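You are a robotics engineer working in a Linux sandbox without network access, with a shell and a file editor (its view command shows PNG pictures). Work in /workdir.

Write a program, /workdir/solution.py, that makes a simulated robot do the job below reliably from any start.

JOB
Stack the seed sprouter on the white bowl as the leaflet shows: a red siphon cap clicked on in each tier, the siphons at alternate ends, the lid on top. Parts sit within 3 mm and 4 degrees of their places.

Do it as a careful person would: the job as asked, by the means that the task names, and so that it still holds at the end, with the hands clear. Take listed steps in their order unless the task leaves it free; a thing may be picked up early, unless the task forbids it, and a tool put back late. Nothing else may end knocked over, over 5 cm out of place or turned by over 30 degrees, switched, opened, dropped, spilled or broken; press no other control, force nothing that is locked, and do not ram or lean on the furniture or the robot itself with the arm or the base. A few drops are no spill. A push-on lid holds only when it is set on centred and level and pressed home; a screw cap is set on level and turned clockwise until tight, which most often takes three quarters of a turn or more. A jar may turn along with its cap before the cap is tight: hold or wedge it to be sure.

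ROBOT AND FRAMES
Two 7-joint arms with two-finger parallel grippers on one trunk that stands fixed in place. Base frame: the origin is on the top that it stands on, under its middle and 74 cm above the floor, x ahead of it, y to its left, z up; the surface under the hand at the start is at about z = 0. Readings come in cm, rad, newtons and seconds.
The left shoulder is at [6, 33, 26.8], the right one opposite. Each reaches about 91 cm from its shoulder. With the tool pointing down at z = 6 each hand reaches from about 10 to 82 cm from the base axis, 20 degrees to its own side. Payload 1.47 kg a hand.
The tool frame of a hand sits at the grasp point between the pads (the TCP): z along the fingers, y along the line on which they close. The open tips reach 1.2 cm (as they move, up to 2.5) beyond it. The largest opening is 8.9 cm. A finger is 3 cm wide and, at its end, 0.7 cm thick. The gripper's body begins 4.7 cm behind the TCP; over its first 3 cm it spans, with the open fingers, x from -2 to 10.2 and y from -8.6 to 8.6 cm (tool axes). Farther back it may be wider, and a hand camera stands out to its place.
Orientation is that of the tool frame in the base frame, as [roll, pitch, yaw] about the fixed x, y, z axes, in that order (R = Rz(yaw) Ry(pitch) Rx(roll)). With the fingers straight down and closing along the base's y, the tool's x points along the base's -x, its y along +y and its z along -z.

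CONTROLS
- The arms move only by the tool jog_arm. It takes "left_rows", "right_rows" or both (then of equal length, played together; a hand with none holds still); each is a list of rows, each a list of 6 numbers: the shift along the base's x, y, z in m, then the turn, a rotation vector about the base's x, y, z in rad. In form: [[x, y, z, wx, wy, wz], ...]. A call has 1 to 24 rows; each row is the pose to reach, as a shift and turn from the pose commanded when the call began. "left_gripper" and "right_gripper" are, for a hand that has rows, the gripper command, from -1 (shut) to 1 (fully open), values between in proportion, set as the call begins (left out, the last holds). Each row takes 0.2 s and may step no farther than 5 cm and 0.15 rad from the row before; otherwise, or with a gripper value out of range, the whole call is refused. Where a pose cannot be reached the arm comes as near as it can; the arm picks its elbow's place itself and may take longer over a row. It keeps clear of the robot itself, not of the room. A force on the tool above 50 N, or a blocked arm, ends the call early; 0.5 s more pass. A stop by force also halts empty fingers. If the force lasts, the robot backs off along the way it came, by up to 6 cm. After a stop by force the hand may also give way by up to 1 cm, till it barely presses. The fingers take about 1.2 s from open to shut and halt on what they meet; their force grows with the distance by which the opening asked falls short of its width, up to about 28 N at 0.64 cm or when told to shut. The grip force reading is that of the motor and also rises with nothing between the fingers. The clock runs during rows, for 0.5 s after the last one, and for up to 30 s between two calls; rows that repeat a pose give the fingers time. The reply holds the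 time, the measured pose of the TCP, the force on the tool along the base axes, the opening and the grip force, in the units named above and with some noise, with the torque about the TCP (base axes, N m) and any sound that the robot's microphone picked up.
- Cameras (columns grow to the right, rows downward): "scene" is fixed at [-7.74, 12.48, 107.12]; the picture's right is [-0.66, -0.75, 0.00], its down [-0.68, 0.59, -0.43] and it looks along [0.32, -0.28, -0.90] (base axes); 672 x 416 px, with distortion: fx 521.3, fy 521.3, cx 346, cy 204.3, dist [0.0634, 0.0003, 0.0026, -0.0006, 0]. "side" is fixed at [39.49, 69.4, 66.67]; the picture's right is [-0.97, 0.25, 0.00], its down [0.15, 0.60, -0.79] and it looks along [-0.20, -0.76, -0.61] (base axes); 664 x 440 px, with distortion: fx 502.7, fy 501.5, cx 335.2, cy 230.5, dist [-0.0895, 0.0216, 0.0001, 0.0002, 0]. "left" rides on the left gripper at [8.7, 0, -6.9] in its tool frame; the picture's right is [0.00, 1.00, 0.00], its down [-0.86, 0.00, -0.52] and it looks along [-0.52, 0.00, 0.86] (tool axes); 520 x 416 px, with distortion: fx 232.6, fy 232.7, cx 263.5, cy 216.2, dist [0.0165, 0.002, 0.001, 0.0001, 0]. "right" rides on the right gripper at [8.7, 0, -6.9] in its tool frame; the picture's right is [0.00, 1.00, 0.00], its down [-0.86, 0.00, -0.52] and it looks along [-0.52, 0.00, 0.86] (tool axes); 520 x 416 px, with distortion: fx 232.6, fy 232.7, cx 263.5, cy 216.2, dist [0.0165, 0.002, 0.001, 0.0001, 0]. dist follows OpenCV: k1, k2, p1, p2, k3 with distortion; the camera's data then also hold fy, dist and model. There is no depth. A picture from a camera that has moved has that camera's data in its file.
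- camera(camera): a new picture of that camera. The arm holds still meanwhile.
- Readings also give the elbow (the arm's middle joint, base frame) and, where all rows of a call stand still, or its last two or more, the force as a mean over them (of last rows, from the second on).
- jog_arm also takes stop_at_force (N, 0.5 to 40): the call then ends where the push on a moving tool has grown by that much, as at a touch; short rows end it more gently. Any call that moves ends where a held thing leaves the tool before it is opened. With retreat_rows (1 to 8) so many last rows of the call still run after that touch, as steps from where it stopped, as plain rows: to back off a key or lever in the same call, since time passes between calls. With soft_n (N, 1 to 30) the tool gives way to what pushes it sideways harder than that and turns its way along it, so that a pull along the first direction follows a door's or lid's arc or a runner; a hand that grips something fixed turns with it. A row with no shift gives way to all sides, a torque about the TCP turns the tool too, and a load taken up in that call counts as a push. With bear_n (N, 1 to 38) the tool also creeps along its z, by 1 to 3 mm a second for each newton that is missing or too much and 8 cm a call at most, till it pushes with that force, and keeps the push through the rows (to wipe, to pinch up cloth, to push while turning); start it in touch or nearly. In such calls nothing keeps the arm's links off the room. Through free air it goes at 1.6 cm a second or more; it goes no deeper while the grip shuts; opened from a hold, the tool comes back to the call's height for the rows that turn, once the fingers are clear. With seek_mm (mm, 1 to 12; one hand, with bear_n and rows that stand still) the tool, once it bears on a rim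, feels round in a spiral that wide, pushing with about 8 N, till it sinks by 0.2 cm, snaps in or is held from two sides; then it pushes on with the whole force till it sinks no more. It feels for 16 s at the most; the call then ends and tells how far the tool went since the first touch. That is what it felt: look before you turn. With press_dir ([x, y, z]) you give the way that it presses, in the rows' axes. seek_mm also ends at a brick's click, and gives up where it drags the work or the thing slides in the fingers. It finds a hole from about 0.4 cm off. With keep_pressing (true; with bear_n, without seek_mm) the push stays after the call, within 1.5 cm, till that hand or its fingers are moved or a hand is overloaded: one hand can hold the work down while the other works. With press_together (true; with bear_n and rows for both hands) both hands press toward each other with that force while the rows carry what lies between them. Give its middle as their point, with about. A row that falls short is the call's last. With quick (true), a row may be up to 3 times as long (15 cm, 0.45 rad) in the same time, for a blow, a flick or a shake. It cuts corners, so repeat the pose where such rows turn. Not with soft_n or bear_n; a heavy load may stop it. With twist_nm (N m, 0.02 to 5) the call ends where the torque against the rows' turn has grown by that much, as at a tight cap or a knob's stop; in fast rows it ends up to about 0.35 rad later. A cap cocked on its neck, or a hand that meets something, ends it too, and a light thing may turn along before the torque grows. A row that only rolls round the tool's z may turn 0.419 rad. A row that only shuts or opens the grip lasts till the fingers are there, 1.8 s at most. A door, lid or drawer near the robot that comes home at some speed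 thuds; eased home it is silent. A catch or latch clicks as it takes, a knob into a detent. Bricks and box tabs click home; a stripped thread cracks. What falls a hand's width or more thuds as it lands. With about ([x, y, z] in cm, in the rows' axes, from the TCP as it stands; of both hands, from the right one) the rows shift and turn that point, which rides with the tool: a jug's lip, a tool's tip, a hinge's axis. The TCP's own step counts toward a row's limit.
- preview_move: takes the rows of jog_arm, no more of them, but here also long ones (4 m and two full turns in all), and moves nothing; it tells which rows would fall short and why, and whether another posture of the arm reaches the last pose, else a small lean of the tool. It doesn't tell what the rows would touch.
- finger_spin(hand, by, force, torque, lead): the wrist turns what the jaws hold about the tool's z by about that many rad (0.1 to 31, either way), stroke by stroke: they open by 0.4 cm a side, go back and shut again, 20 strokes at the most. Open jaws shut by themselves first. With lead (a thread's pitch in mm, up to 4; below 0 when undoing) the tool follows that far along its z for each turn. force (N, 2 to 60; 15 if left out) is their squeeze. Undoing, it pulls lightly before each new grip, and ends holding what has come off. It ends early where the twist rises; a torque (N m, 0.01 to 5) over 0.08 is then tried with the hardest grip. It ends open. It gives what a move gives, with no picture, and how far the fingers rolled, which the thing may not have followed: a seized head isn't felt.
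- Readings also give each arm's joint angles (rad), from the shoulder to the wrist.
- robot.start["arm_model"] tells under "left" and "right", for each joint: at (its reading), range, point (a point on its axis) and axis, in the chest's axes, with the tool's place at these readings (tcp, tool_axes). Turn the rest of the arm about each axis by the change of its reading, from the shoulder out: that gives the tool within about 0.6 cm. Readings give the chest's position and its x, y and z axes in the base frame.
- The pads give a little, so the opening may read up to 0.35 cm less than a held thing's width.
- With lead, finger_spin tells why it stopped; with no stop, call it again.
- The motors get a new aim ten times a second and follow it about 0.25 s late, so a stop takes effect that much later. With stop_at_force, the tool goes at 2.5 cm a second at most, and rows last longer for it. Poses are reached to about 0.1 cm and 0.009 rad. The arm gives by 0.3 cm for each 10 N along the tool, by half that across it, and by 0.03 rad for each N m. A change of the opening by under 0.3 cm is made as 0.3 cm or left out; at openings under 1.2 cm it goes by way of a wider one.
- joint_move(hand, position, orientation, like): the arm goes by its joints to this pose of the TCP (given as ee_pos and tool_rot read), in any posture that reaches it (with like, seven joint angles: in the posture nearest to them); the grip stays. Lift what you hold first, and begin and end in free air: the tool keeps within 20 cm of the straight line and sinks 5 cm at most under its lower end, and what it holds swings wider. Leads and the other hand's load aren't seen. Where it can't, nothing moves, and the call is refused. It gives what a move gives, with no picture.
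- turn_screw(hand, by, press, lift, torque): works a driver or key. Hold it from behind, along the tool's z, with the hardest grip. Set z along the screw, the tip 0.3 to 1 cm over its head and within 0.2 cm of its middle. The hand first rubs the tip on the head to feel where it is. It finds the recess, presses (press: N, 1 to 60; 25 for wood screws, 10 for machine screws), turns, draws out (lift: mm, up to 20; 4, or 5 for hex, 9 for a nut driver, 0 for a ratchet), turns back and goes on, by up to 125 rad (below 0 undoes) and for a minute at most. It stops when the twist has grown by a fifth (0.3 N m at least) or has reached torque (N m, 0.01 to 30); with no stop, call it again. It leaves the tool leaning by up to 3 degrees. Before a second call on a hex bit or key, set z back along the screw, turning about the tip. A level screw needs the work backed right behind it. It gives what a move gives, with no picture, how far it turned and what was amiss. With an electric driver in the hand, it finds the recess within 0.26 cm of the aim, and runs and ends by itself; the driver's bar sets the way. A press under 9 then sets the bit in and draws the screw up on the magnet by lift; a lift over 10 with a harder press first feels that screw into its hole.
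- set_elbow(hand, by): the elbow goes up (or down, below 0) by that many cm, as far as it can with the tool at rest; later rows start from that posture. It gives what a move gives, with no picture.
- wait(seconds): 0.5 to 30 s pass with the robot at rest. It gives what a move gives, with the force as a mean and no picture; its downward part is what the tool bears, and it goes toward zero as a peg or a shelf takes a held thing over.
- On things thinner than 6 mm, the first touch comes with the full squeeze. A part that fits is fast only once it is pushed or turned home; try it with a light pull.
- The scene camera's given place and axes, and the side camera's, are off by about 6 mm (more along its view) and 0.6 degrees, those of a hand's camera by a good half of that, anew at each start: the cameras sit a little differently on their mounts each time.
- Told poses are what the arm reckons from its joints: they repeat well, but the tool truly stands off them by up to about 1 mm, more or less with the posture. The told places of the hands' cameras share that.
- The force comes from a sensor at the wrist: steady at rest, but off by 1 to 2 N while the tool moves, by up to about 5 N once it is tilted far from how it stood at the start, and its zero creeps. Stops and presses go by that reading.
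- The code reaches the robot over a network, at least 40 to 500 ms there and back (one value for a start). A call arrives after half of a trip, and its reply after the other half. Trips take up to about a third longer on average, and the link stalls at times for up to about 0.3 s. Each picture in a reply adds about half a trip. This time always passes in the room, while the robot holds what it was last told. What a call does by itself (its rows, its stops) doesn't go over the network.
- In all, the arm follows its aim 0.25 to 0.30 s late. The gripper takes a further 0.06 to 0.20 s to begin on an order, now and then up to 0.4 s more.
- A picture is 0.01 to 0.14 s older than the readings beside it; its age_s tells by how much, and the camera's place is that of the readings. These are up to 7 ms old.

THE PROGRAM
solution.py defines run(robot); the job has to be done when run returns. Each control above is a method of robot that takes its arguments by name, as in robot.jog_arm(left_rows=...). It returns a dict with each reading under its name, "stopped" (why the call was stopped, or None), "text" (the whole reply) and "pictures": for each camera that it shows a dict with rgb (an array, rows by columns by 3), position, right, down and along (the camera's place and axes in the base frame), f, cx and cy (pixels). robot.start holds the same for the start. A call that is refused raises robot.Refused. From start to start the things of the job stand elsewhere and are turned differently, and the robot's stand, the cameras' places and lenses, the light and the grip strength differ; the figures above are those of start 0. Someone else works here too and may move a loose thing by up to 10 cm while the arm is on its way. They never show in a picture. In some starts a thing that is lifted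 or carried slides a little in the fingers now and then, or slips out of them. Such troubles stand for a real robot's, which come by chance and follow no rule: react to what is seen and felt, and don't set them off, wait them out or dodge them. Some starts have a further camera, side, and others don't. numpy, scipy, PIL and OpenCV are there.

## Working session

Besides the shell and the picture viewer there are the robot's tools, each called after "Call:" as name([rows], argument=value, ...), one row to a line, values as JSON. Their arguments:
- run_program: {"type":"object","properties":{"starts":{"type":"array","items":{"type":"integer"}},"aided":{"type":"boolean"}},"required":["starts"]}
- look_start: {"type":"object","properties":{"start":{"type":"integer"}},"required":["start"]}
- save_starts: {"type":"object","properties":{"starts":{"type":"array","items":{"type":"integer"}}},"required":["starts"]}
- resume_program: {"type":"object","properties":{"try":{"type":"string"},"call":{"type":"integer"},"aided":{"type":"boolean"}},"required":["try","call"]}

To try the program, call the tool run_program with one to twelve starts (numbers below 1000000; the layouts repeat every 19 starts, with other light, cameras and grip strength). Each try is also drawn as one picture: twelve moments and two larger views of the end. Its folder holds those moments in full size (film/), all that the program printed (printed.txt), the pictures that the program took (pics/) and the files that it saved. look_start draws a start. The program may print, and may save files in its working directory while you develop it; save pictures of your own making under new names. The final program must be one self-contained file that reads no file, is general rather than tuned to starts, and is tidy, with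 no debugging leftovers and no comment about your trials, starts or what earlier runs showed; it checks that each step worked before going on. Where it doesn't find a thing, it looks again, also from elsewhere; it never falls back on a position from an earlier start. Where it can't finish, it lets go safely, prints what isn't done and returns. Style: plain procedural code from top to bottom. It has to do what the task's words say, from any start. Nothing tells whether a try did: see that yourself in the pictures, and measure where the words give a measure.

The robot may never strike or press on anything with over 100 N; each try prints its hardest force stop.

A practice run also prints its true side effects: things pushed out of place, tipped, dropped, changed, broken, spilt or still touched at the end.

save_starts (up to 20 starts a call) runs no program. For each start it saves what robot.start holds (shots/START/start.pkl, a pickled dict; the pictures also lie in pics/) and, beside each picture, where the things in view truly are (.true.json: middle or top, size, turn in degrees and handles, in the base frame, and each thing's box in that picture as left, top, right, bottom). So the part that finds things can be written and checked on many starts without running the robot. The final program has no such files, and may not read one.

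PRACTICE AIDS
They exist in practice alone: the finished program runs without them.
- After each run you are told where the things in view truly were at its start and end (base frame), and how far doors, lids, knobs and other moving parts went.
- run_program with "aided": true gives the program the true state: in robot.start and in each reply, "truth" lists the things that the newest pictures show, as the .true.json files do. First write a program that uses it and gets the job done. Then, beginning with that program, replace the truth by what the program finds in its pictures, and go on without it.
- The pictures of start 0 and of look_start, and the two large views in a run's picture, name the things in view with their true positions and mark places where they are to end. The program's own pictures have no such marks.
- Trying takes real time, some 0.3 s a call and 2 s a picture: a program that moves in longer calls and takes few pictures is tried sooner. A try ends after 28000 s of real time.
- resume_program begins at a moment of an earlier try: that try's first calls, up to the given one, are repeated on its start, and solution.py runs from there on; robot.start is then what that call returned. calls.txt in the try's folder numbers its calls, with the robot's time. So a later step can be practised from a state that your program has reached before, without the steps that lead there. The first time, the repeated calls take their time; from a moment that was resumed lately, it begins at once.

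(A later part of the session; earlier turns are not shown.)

View /workdir/v/p.png

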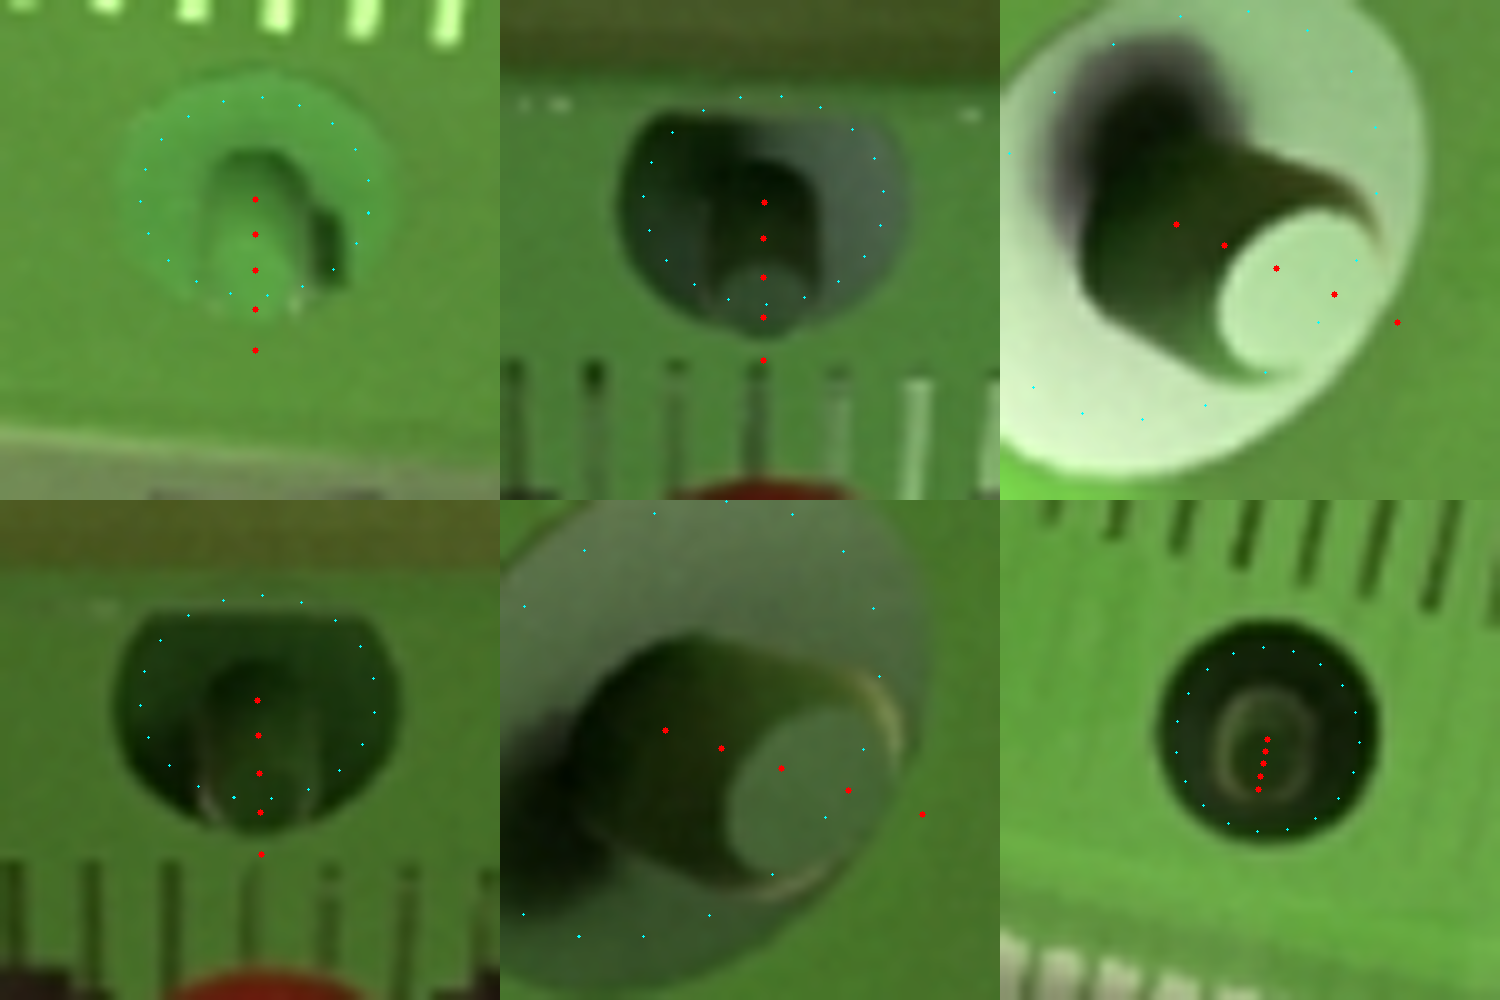

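```bash
cd /workdir; wc -l src/*.py; cat src/a_head.py src/b_motion.py
```

```text
  119 src/a_head.py
  409 src/b_motion.py
  426 src/c_vision.py
  289 src/d_look.py
  327 src/e_handle.py
  229 src/f_caps.py
   74 src/g_run.py
 1873 total
"""Stack the seed sprouter on its bowl in the leaflet's order: tier, cap, tier, cap, tier, cap, lid.

Lengths are in cm, forces in N.  A thing is a dict with its kind, its place p and its axes R.
The origin of a bowl or tier is the middle of its rim, with x toward the (first) siphon; that of
the lid is the middle of its upper face; that of a cap is its middle, with z toward its shut end.
"""
import cv2
import numpy as np
from scipy.ndimage import gaussian_filter1d, map_coordinates
from scipy.optimize import least_squares
from scipy.spatial.distance import cdist
from scipy.spatial.transform import Rotation

# ---------------------------------------------------------------- the parts

HALF_LENGTH, HALF_WIDTH, CORNER = 7.5, 5.0, 1.6
WALL = 0.28
BOWL_HEIGHT = 4.8
TIER_RISE = 3.4             # from rim to rim in the stack
FOOT = 0.6                  # how far a tier or the lid reaches into the rim below it
LID_PLATE = 0.3
KNOB_RADIUS, KNOB_HEIGHT = 1.1, 2.0
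CAP_RADIUS, CAP_HALF = 0.85, 1.1
SPIGOT = np.array([4.85, 0.0, -3.2])     # the cap's seat in a tier
BOARD = 0.9
LEAFLET_HALF, LEAFLET_SLOPE, LEAFLET_HEIGHT = 21.0, 13.5, 26.5
LEAFLET_DEPTH = 19.3        # with its stand, which reaches nearly to the back wall
SHELF_DEPTH, SHELF_HEIGHT = 22.5, 72.0      # on that wall, with room to spare; its brackets slope down to the wall
COLOUR = {"bowl": "white", "tier": "green", "lid": "white", "cap": "red"}
# How far a standing thing's place (cm) and turn (rad) may be off a rough sighting.
STANDING = {"bowl": (3, 3, 0.05, 1e-3, 1e-3, 0.2), "tier": (3, 3, 0.5, 0.01, 0.01, 0.2), "lid": (3, 3, 0.7, 0.1, 0.1, 0.2)}
# The same for a held thing, along and about the tool's axes.
SLIDE = {"tier": (0.4, 0.05, 0.3, 0.01, 0.06, 0.005), "lid": (0.3, 0.1, 0.2, 0.005, 0.05, 0.05),
         "cap": (0.15, 0.04, 0.15, 0.001, 0.001, 0.001)}
OPEN_GAP = {"tier": 2.5, "lid": 4.2, "cap": 3.2}
HELD_GAP = {"tier": (0.12, 0.6), "lid": (1.5, 2.7), "cap": (1.3, 2.95)}
DEPTH = {"bowl": BOWL_HEIGHT, "tier": TIER_RISE + FOOT, "lid": LID_PLATE + FOOT}

# ---------------------------------------------------------------- the robot

HANDS = ("right", "left")
MIRROR = {"left": -1.0, "right": 1.0}
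SHOULDER = {"left": np.array([6.0, 33.0, 26.8]), "right": np.array([6.0, -33.0, 26.8])}
LINKS = np.array([[0, 0, 0], [0, 0, 0], [0, 0, 29.3], [5.25, 0, 0], [-7.75, 0, 34.25], [0, 0, 0], [-7.6, 0, 9.7]])
JOINT_MIN = np.array([-3.05, -1.4, -1.6, 0.45, -2.1, 0.0, -3.05])
JOINT_MAX = np.array([3.05, 2.05, 1.6, 3.159, 2.1, 3.10, 3.05])
JOINT_SPARE = np.array([0.25, 0.35, 0.25, 0.14, 0.2, 0.15, 0.25])
SELF_ROOM = 3.6             # the robot keeps this far from its own links
# Balls that fill the right arm (the left one mirrors it): link, place in the link's frame, radius.
ARM_BALLS = np.array([
    (0, 0, 0, -28.8, 5.0), (0, 0, 0, -22, 4.8), (0, 0, 0, -17, 4.6), (0, 0, 0, -12, 4.6), (0, 0, 0, -6, 4.8),
    (0, 0, 0, 0, 5), (1, 0, 7.5, 0, 5), (1, 0, 7.5, 6, 4.6), (1, 0, 7.5, 12, 5), (1, 0, 0, 12, 5),
    (1, 0, 0, 18, 4.6), (2, 2, 0, -6, 5), (2, 2.5, 0.5, -1, 7.5), (3, 0, -7.5, 0, 4.8), (3, -7.75, -7.5, 7.75, 4.8),
    (3, -7.75, 0, 8, 4.8), (3, -7.75, 0, 14, 4.2), (4, 0, 0, -15, 4.2), (4, 0, -3, -10, 3.6), (4, 0, -7, -5, 3.4),
    (4, 0, -7, 0, 4), (5, 0, 0, 0, 4.2), (5, 0, 3, 0, 4), (5, -7.6, 0, -3, 4.6), (5, -7.6, 0, 4, 4.2)])
# The post between the arms, as balls in the base frame.
POST_BALLS = np.array([(0, 0, 0, 6), (5, 0, 9, 4.5), (0, 0, 9, 4.5), (-7, 0, 9, 4.5)]
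                      + [(-0.255 * (z - 10), 0, z, 3) for z in range(14, 75, 4)])
CAMERA_PLACE = np.array([8.66, 0.0, -6.88])         # in the tool frame
CAMERA_SLANT = 31.1
CAMERA_ALONG = np.array([-np.sin(np.radians(CAMERA_SLANT)), 0.0, np.cos(np.radians(CAMERA_SLANT))])
CAMERA_DOWN = np.cross(CAMERA_ALONG, [0.0, 1.0, 0.0])
MOUNT_DOUBT = np.array([0.25, 0.25, 0.5, 0.005, 0.005, 0.005])
ARM_DOUBT = 0.04            # how far the tool may stand off its told place
LOOKOUT = np.array([0.0, -0.95, 0.0, 2.42, 0.2, 1.42, 0.0])
PARKED = np.array([0.0, -0.7, 0.0, 1.7, 0.0, 2.0, 0.0])
BLUR = 0.25                 # pixels
WIDE = 8.9
PAD_HALF = 1.5
LEANS = (-40, -30, -15, 0, 15, 30, 45, 50, 60)      # of the tool, in degrees, at which it can work on the table
SAFE_HEIGHT = 5.6           # over all that lies loose on the table
UP = np.array([0.0, 0.0, 1.0])

# What the program knows: the newest readings, the cameras' corrections and the things on the table.
state = {}


def turn(axis, degrees):
    return Rotation.from_euler(axis, degrees, degrees=True).as_matrix()


def unit(v):
    return v / np.maximum(np.linalg.norm(v, axis=-1, keepdims=True), 1e-9)


def yaw_of(R):
    return np.degrees(np.arctan2(R[1, 0], R[0, 0]))


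def tilt_of(R):
    return np.degrees(np.arccos(np.clip(R[2, 2], -1, 1)))


def angle_between(A, B):
    return np.degrees(Rotation.from_matrix(A @ B.T).magnitude())


def wrap(degrees):
    return (degrees + 180) % 360 - 180


def thing(kind, p, R):
    return {"kind": kind, "p": np.array(p, float), "R": np.array(R, float)}


def tool_axes(yaw, lean=0.0):
    """Fingers down, camera toward yaw; a lean above 0 raises the camera's side."""
    return turn("z", yaw) @ turn("y", -lean) @ np.diag([1.0, -1.0, -1.0])


def tip_reach(gap):
    """How far the finger tips stand beyond the TCP at this opening."""
    return np.sqrt(5.5 ** 2 - (gap / 2 - 0.9) ** 2) - 3.0


def other(hand):
    return "left" if hand == "right" else "right"


# ---------------------------------------------------------------- kinematics

def forward(hand, q):
    """For many sets of joint angles: TCP, tool axes, and each link's origin and axes."""
    q = np.atleast_2d(q)
    R = np.tile(np.eye(3), (len(q), 1, 1))
    p = np.tile(SHOULDER[hand], (len(q), 1))
    origins, frames = [], []
    for i in range(7):
        p = p + R @ LINKS[i]
        angle = q[:, i:i + 1] * (1.0 if i % 2 else MIRROR[hand])
        c, s = np.cos(angle), np.sin(angle)
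        x, y, z = R[:, :, 0], R[:, :, 1], R[:, :, 2]
        R = np.stack([c * x - s * z, y, s * x + c * z] if i % 2 else [c * x + s * y, c * y - s * x, z], -1)
        origins.append(p)
        frames.append(R)
    return p + 15.0 * R[:, :, 2], R * [-1, -1, 1], np.stack(origins, 1), np.stack(frames, 1)


def inverse(hand, p, R, q, rounds):
    """Joint angles near q that reach the poses p, R, and which of them do."""
    q = np.array(q, float)
    miss = np.ones(len(q))
    for _ in range(rounds):
        todo = np.flatnonzero(miss > 5e-4)
        if not len(todo):
            break
        tcp, tool, origins, frames = forward(hand, q[todo])
        axes = np.where((np.arange(7) % 2 == 1)[:, None], frames[..., 1], MIRROR[hand] * frames[..., 2])
        error = np.hstack([(p[todo] - tcp) / 25, Rotation.from_matrix(R[todo] @ tool.transpose(0, 2, 1)).as_rotvec()])
        J = np.concatenate([np.cross(axes, tcp[:, None] - origins) / 25, axes], 2)
        step = (J @ np.linalg.solve(J.transpose(0, 2, 1) @ J + 1e-3 * np.eye(6), error[..., None]))[..., 0]
        q[todo] += step * np.minimum(1, 0.5 / (np.abs(step).max(1, keepdims=True) + 1e-9))
        miss[todo] = np.abs(error).max(1)
    return q, miss < 2e-3


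def first_guesses(hand, p, R):
    """Postures to begin the search from: the elbow up or to a side."""
    w = p - 24.7 * R[:, :, 2] - SHOULDER[hand]
    heading = np.arctan2(w[:, 1], w[:, 0])
    pitch = np.arctan2(R[:, 0, 2] * np.cos(heading) + R[:, 1, 2] * np.sin(heading), R[:, 2, 2]) % (2 * np.pi)
    guesses = []
    for swivel, roll in ((0, 0), (0.6, 0), (-0.6, 0), (0.7, 1.2), (-0.7, -1.2)):
        out = np.maximum(np.hypot(w[:, 0], w[:, 1]) - 7 * np.cos(roll), 5)
        d = np.clip(np.hypot(out, w[:, 2]), 16, 63)
        q2 = 1.394 - np.arctan2(w[:, 2], out) - np.arccos((29.77 ** 2 + d * d - 35.12 ** 2) / (2 * 29.77 * d))
        q4 = 3.542 - np.arccos((29.77 ** 2 + 35.12 ** 2 - d * d) / (2 * 29.77 * 35.12))
        zero = np.zeros(len(p))
        q = np.stack([MIRROR[hand] * heading - swivel, q2, zero + swivel, q4, zero + roll, pitch - q2 - q4, zero], 1)
        rest = forward(hand, q)[1].transpose(0, 2, 1) @ R
        q[:, 6] = MIRROR[hand] * np.arctan2(rest[:, 1, 0] - rest[:, 0, 1], rest[:, 0, 0] + rest[:, 1, 1])
        guesses.append(q)
    return np.stack(guesses, 1)


# ---------------------------------------------------------------- keeping clear

def hand_balls(gap):
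    """Balls that fill a hand, in the tool frame: place, radius, and the room that each is to keep."""
    tip = tip_reach(gap)
    balls = [(0, 0, -16.5, 4.4, 0.8), (9.3, 0, -8.3, 2.0, 0.5), (6, 0, -10.7, 1.2, 0.5)]
    for s in (-1, 1):
        balls += [(0, 2 * s, -8, 3.3, 0.6), (0, 1.3 * s, -12, 3.7, 0.6), (1.5, 3.6 * s, -6, 1.6, 0.5),
                  (-1.2, 3.6 * s, -6, 1.6, 0.5), (-4.5, 0.8 * s, -9.4, 1.9, 0.4),
                  (0, s * (4 + 0.37 * gap), -4.9, 1.4, 0.4), (0, s * (gap / 2 + 1.3), tip - 4.4, 1.3, 0.3)]
        balls += [(x, s * (gap / 2 + 0.35), tip - 0.35, 0.36, 0.1) for x in (-1.15, -0.4, 0.4, 1.15)]
        balls += [(x, s * (gap / 2 + 0.65), tip - z, 0.66, 0.1) for x in (-0.9, 0, 0.9) for z in (1.7, 2.9)]
    return np.array(balls)


def outline(inset=0.0, per_side=0):
    """Points round the rounded rectangle of bowl, tiers and lid."""
    points = []
    for k, (sx, sy) in enumerate(((1, 1), (-1, 1), (-1, -1), (1, -1))):
        angles = (k + np.linspace(0, 1, 7)) * np.pi / 2
        arc = (CORNER - inset) * np.stack([np.cos(angles), np.sin(angles)], 1)
        points.append(arc + [sx * (HALF_LENGTH - CORNER), sy * (HALF_WIDTH - CORNER)])
    for k in range(4):
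        points[k] = np.vstack([points[k], np.linspace(points[k][-1], points[(k + 1) % 4][0], per_side + 2)[1:-1]])
    return np.vstack(points)


def load_balls(load):
    """Balls round a held thing, whose pose is given in the tool frame."""
    if load["kind"] == "cap":
        return np.array([[*load["p"], 1.0, 0.0]])
    ring = outline(0.5, 4)[::2]
    heights = {-0.5, 0.5 - DEPTH[load["kind"]]}
    points = np.vstack([np.c_[ring, np.full(len(ring), z)] for z in heights]) @ load["R"].T + load["p"]
    return np.c_[points, np.full(len(points), 0.5), np.full(len(points), 0.3)]


def robot_balls(hand, q, gap, load=None):
    """Centres of the balls of an arm, its hand and its load; their radii, room and link numbers."""
    tcp, tool, origins, frames = forward(hand, q)
    links = ARM_BALLS[:, 0].astype(int)
    local = ARM_BALLS[:, 1:4] * [1, MIRROR[hand], 1]
    arm = origins[:, links] + np.einsum("nkij,kj->nki", frames[:, links], local)
    end = hand_balls(gap) if load is None else np.vstack([hand_balls(gap), load_balls(load)])
    centres = np.concatenate([arm, tcp[:, None] + end[:, :3] @ tool.transpose(0, 2, 1)], 1)
    return (centres, np.r_[ARM_BALLS[:, 4], end[:, 3]], np.r_[np.full(len(links), 1.0), end[:, 4]],
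            np.r_[links, np.full(len(end), 7)])


def prism_distance(across, z, bottom, top):
    along = np.maximum(z - top, bottom - z)
    return np.hypot(np.maximum(across, 0), np.maximum(along, 0)) + np.minimum(np.maximum(across, along), 0)


def across_outline(points):
    """Signed distance from the rounded rectangle, as seen from above."""
    a, b = np.abs(points[..., 0]) - HALF_LENGTH + CORNER, np.abs(points[..., 1]) - HALF_WIDTH + CORNER
    return np.hypot(np.maximum(a, 0), np.maximum(b, 0)) + np.minimum(np.maximum(a, b), 0) - CORNER


def distance_to(item, points):
    """Signed distance of points from a thing."""
    v = (points - item["p"]) @ item["R"]
    x, y, z = v[..., 0], v[..., 1], v[..., 2]
    if item["kind"] == "cap":
        return prism_distance(np.hypot(x, y) - CAP_RADIUS, z, -CAP_HALF, CAP_HALF)
    if item["kind"] == "leaflet":
        ramp = (z * LEAFLET_SLOPE - x * LEAFLET_HEIGHT) / np.hypot(LEAFLET_SLOPE, LEAFLET_HEIGHT)
        return np.maximum(np.maximum(ramp, z - LEAFLET_HEIGHT), np.abs(y) - LEAFLET_HALF) - 1.5
    across = across_outline(v)
    if item["kind"] == "lid":
        knob = prism_distance(np.hypot(x, y) - KNOB_RADIUS, z, 0, KNOB_HEIGHT)
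        return np.minimum(prism_distance(across, z, -DEPTH["lid"], 0), knob)
    bottom = -DEPTH[item["kind"]]
    walls = prism_distance(np.abs(across + WALL / 2) - WALL / 2, z, bottom, 0)
    return np.minimum(walls, prism_distance(across, z, bottom, bottom + 0.6))


def stack_parts():
    """The bowl and what has been stacked on it."""
    bowl = state["bowl"]
    if bowl is None:
        return []
    return [bowl] + [tier_seat(level) for level in range(state["level"])]


def tier_seat(level):
    """Where the tier of this level belongs: the siphons lie at alternate ends."""
    bowl = state["bowl"]
    return thing("tier", bowl["p"] + UP * TIER_RISE * (level + 1), bowl["R"] @ turn("z", 180 * level))


def obstacles(spare=()):
    items = stack_parts() + state["tiers"] + state["caps"] + [state["lid"], state["leaflet"]]
    return [item for item in items if item is not None and not any(item is s for s in spare)]


def ball_gaps(centres, radii, balls):
    gaps = cdist(centres.reshape(-1, 3), balls[:, :3]) - balls[:, 3]
    return gaps.min(1).reshape(centres.shape[:2]) - radii


def clearance(hand, q, gap, load=None, spare=(), floor=-0.5, partner=PARKED):
    """The least room to spare of each posture; below 0 it comes too near something."""
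    centres, radii, room, links = robot_balls(hand, q, gap, load)
    moving = links >= 1
    C, r = centres[:, moving], radii[moving] + room[moving]
    ground = np.maximum(np.where(room[moving] > 0.35, BOARD, -1.0), floor)
    front = state["front"] - C[..., 0]
    shelf = np.maximum(front - SHELF_DEPTH, 0.9 * (SHELF_HEIGHT - C[..., 2]) + 0.4 * (front - SHELF_DEPTH))
    spaces = [space - r for space in (C[..., 2] - ground, C[..., 1] - state["side"], front, shelf)]
    spaces += [distance_to(item, C) - r for item in obstacles(spare)]
    rest, rest_radii = robot_balls(other(hand), partner, WIDE)[:2]
    spaces.append(ball_gaps(C, radii[moving] + SELF_ROOM, np.vstack([POST_BALLS, np.c_[rest[0], rest_radii]])))
    least = np.min(spaces, axis=(0, 2))
    for near, far, margin in ((links <= 1, links >= 4, SELF_ROOM), ((links == 2) | (links == 3), links >= 5, 0.5),
                              (links == 4, links == 7, 0.5)):
        gaps = np.linalg.norm(centres[:, near, None] - centres[:, None, far], axis=3)
        least = np.minimum(least, (gaps - radii[near, None] - radii[far]).min((1, 2)) - margin)
    return least


def best_postures(hand, routes, gap, load, spare, floor):
    """Routes are lists of tool poses that lie a short straight move apart.

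    Gives the cost of each route (inf: not to be done) and the posture at its last pose.
    """
    places = np.array([[p for p, _ in route] for route in routes])
    axes = np.array([[R for _, R in route] for route in routes])
    q = first_guesses(hand, places[:, 0], axes[:, 0])
    owner = np.repeat(np.arange(len(routes)), q.shape[1])
    q = q.reshape(-1, 7)
    cost = np.zeros(len(q))
    for k in range(places.shape[1]):
        q, good = inverse(hand, places[owner, k], axes[owner, k], q, 12 if k else 25)
        if k == 0:
            q = np.where(np.arange(7) % 2 == 0, (q + np.pi) % (2 * np.pi) - np.pi, q)
        good &= ((q > JOINT_MIN + JOINT_SPARE) & (q < JOINT_MAX - JOINT_SPARE)).all(1)
        good &= np.linalg.norm((forward(hand, q)[2][:, 5] - SHOULDER[hand])[:, :2], axis=1) > 9
        q, owner, cost = q[good], owner[good], cost[good]
        if not len(q):
            break
        room = clearance(hand, q, gap, load, spare, floor)
        awkward = (0.6 * np.abs(q[:, 2]) + 0.4 * np.abs(q[:, 4]) + 3 * np.maximum(0.35 - np.abs(q[:, 5]), 0)
                   + np.maximum(np.abs(q) - [1.6, 9, 9, 2.9, 9, 9, 2.3], 0) @ [4, 0, 0, 3, 0, 0, 1])
        cost += (awkward + 1.5 * np.maximum(1 - room, 0)) / places.shape[1]
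        q, owner, cost = q[room > 0], owner[room > 0], cost[room > 0]
    cost += 0.15 * np.abs(q - joints(hand)).max(1, initial=0)
    for posture in state["unreached"][hand]:
        cost += 3.0 * (np.abs(q - posture).max(1, initial=0) < 0.25)
    costs, postures = np.full(len(routes), np.inf), np.zeros((len(routes), 7))
    for i in np.argsort(-cost):
        costs[owner[i]], postures[owner[i]] = cost[i], q[i]
    return costs, postures


def choose(hand, options, gap, load=None, spare=(), floor=-0.5):
    """The cheapest of these options (each has a cost and a route) that the hand can do, with its posture, or None."""
    options = sorted(options, key=lambda option: option["cost"])
    best = None
    for k in range(0, len(options), 24):
        batch = options[k:k + 24]
        if best and batch[0]["cost"] + 0.4 > best["cost"]:
            break
        costs, postures = best_postures(hand, [option["route"] for option in batch], gap, load, spare, floor)
        for option, cost, posture in zip(batch, costs + [option["cost"] for option in batch], postures):
            if cost < (best["cost"] if best else np.inf):
                best = {**option, "cost": cost, "hand": hand, "posture": posture}
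    return best


def cheapest(plans):
    return min((plan for plan in plans if plan), key=lambda plan: plan["cost"], default=None)


def lowest(p, R, gap, load=None):
    """The height of the lowest point of a hand and its load."""
    balls = hand_balls(gap) if load is None else np.vstack([hand_balls(gap), load_balls(load)])
    return (p[2] + balls[:, :3] @ R[2] - balls[:, 3] - balls[:, 4]).min()


def hover_over(p, R, gap, load=None, least=3.0):
    """The pose straight over this one from which the hand may travel."""
    return p + UP * max(least, SAFE_HEIGHT + 0.8 - lowest(p, R, gap, load)), R


def line_between(a, b):
    return np.linspace(a, b, int(np.abs(b - a)[:6].max() / 0.06 + np.abs(b - a)[6] / 0.15) + 3)


def find_path(hand, goal, gap, load):
    """Postures to pass through on the way to goal, or None."""
    start, partner = joints(hand), joints(other(hand))
    least = min(0.0, clearance(hand, np.array([start, goal]), gap, load, (), SAFE_HEIGHT, partner).min() - 0.05)

    def free(a, b):
        line = line_between(a, b)
        ends = np.minimum(np.arange(len(line)), np.arange(len(line))[::-1])
        return (clearance(hand, line, gap, load, (), SAFE_HEIGHT, partner) > least + np.minimum(0.1 * ends, 0.4)).all()

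    if free(start, goal):
        return [goal]
    # Try a corner in the way: some joints move first, or last, or the hand goes higher.
    for first in ([1], [1, 3, 5], [0, 2, 4, 6], [0, 2, 3, 4, 5, 6]):
        via = np.where(np.isin(np.arange(7), first), goal, start)
        if forward(hand, via)[1][0, 2, 2] < -0.75 and free(start, via) and free(via, goal):
            return [via, goal]
    tcp, tool = forward(hand, np.array([start, goal]))[:2]
    for rise in (4, 8, 14):
        (a, b), good = inverse(hand, tcp + UP * rise, tool, np.array([start, goal]), 20)
        if good.all() and (np.array([a, b]) > JOINT_MIN).all() and (np.array([a, b]) < JOINT_MAX).all():
            for path in ([a, goal], [b, goal], [a, b, goal]):
                if all(free(u, v) for u, v in zip([start] + path, path)):
                    return path
    random = np.random.default_rng(1)
    trees = [[[start]], [[goal]]]
    for k in range(400):
        grow, meet = trees[k % 2], trees[1 - k % 2]
        base = grow[random.integers(len(grow))]
        via = base[-1] + random.uniform(0, 0.6) * (meet[0][0] - base[-1]) + random.normal(0, 0.35, 7)
        via = np.clip(via, JOINT_MIN + JOINT_SPARE, JOINT_MAX - JOINT_SPARE)
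        _, axes, origins, _ = forward(hand, via)
        if origins[0, :, 2].max() < 78 and axes[0, 2, 2] < max(-0.75, *tool[:, 2, 2]) and free(base[-1], via):
            grow.append(base + [via])
            near = min(meet, key=lambda branch: np.abs(branch[-1] - via).sum() + len(branch))
            if free(via, near[-1]):
                path = grow[-1] + near[::-1]
                return (path[::-1] if k % 2 else path)[1:]
    return None


# ---------------------------------------------------------------- moving

def call(control, **arguments):
    """Use a control; keep its readings and what was heard."""
    reply = getattr(state["robot"], control)(**arguments)
    state["read"].update(reply)
    state["heard"] += str(reply.get("heard", ""))
    return reply


def joints(hand):
    return np.array(state["read"][hand + "_joint angles"], float)


def opening(hand):
    return state["read"][hand + "_finger_gap"]


def force(hand):
    return np.array(state["read"][hand + "_contact_force"], float)


def pose(hand):
    read = state["read"]
    return np.array(read[hand + "_ee_pos"], float), Rotation.from_euler("xyz", read[hand + "_tool_rot"]).as_matrix()


def set_gap(hand, gap):
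    command = float(np.clip(2 * gap / WIDE - 1, -1, 1))
    for _ in range(2):
        if gap == 0 or abs(opening(hand) - gap) > 0.3:
            call("jog_arm", **{hand + "_rows": [[0.0] * 6], hand + "_gripper": command})
        if gap == 0 and state["read"][hand + "_grasp_force"] > 10:
            break


def jog(hand, p, R=None, pace=2.5, **options):
    """A straight move to a pose, at pace cm a row; tells why it stopped, if it did."""
    p0, R0 = pose(hand)
    shift = (p - p0) / 100
    rotation = np.zeros(3) if R is None else Rotation.from_matrix(R @ R0.T).as_rotvec()
    count = int(np.clip(np.ceil(max(np.linalg.norm(p - p0) / pace, np.linalg.norm(rotation) / 0.1)), 1, 24))
    rows = [(np.r_[shift, rotation] * (k + 1) / count).tolist() for k in range(count)]
    return call("jog_arm", **{hand + "_rows": rows}, **options)["stopped"]


def settle(hand, p, R):
    """Go to a near pose as exactly as the arm can."""
    for _ in range(3):
        now, axes = pose(hand)
        if np.linalg.norm(now - p) < 0.04 and angle_between(axes, R) < 0.3:
            break
        if jog(hand, p, R, pace=1.5):
            return False
    return np.linalg.norm(pose(hand)[0] - p) < 0.3


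def lower(hand, p, R, touch=3.5):
    """Go down to a pose, the last of it slowly, and stop at a touch; gives how far short the hand stays."""
    stopped = None
    if pose(hand)[0][2] - p[2] > 1.7:
        stopped = jog(hand, p + UP * 1.2, R, pace=0.35, stop_at_force=touch + 1)
    if not stopped:
        stopped = jog(hand, p, R, pace=0.12, stop_at_force=touch)
    log("   lowered", pose(hand)[0] - p, force(hand), bool(stopped))
    return pose(hand)[0][2] - p[2]


def rise(hand, by, pace=1.5):
    return jog(hand, pose(hand)[0] + UP * by, pace=pace)


def come_clear(hand):
    """Go straight up till the hand and its load are clear of all things."""
    for _ in range(3):
        gap, load = opening(hand), state["load"][hand]
        missing = SAFE_HEIGHT + 0.2 - lowest(*pose(hand), gap, load)
        if missing < 0 and min((distance_to(item, pose(hand)[0]) for item in stack_parts()), default=9) > 3.2:
            break
        rise(hand, max(missing + 0.5, 2.5))


def joint_line(hand, line):
    """Go along a line of postures.  In a long move the arm may swing its elbow, so those by the wall are kept short."""
    tcp, tool = forward(hand, line)[:2]
    centres, radii = robot_balls(hand, line, WIDE)[:2]
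    straight = np.linalg.norm(tcp - np.linspace(tcp[0], tcp[-1], len(tcp)), axis=1).max() < 10
    straight &= min(tcp[0, 2], tcp[-1, 2]) - tcp[:, 2].min() < 3
    short = len(line) <= 8
    if short or (straight and (centres[..., 1] - radii).min() > state["side"] + 6):
        try:
            return not call("joint_move", hand=hand, position=tcp[-1].tolist(), like=line[-1].tolist(),
                            orientation=Rotation.from_matrix(tool[-1]).as_euler("xyz").tolist())["stopped"]
        except state["robot"].Refused:
            log("REFUSED", hand, joints(hand), line[-1])
            if short:
                return not jog(hand, tcp[-1], tool[-1], pace=1.5) and np.linalg.norm(pose(hand)[0] - tcp[-1]) < 0.6
    half = len(line) // 2
    return joint_line(hand, line[:half + 1]) and joint_line(hand, line[half:])


def go_to(hand, goal):
    """Take the hand, and what it holds, to a posture through free air."""
    if np.abs(joints(hand) - goal).max() < 0.03:
        return True
    come_clear(hand)
    path = find_path(hand, goal, opening(hand), state["load"][hand])
    log("NO PATH", hand, joints(hand), goal) if path is None else None
    done = path is not None and all(joint_line(hand, line_between(joints(hand), q)) for q in path)
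    log("OFF POSTURE", hand, goal, joints(hand)) if done and np.abs(joints(hand) - goal).max() > 0.3 else None
    return done


def travel(plan):
    """Park the other arm and go to a plan's posture."""
    idle = other(plan["hand"])
    if np.abs(joints(idle) - PARKED).max() > 0.2 and not (go_to(idle, LOOKOUT) and go_to(idle, PARKED)):
        return False
    if go_to(plan["hand"], plan["posture"]):
        return True
    state["unreached"][plan["hand"]].append(plan["posture"])
    return False
```

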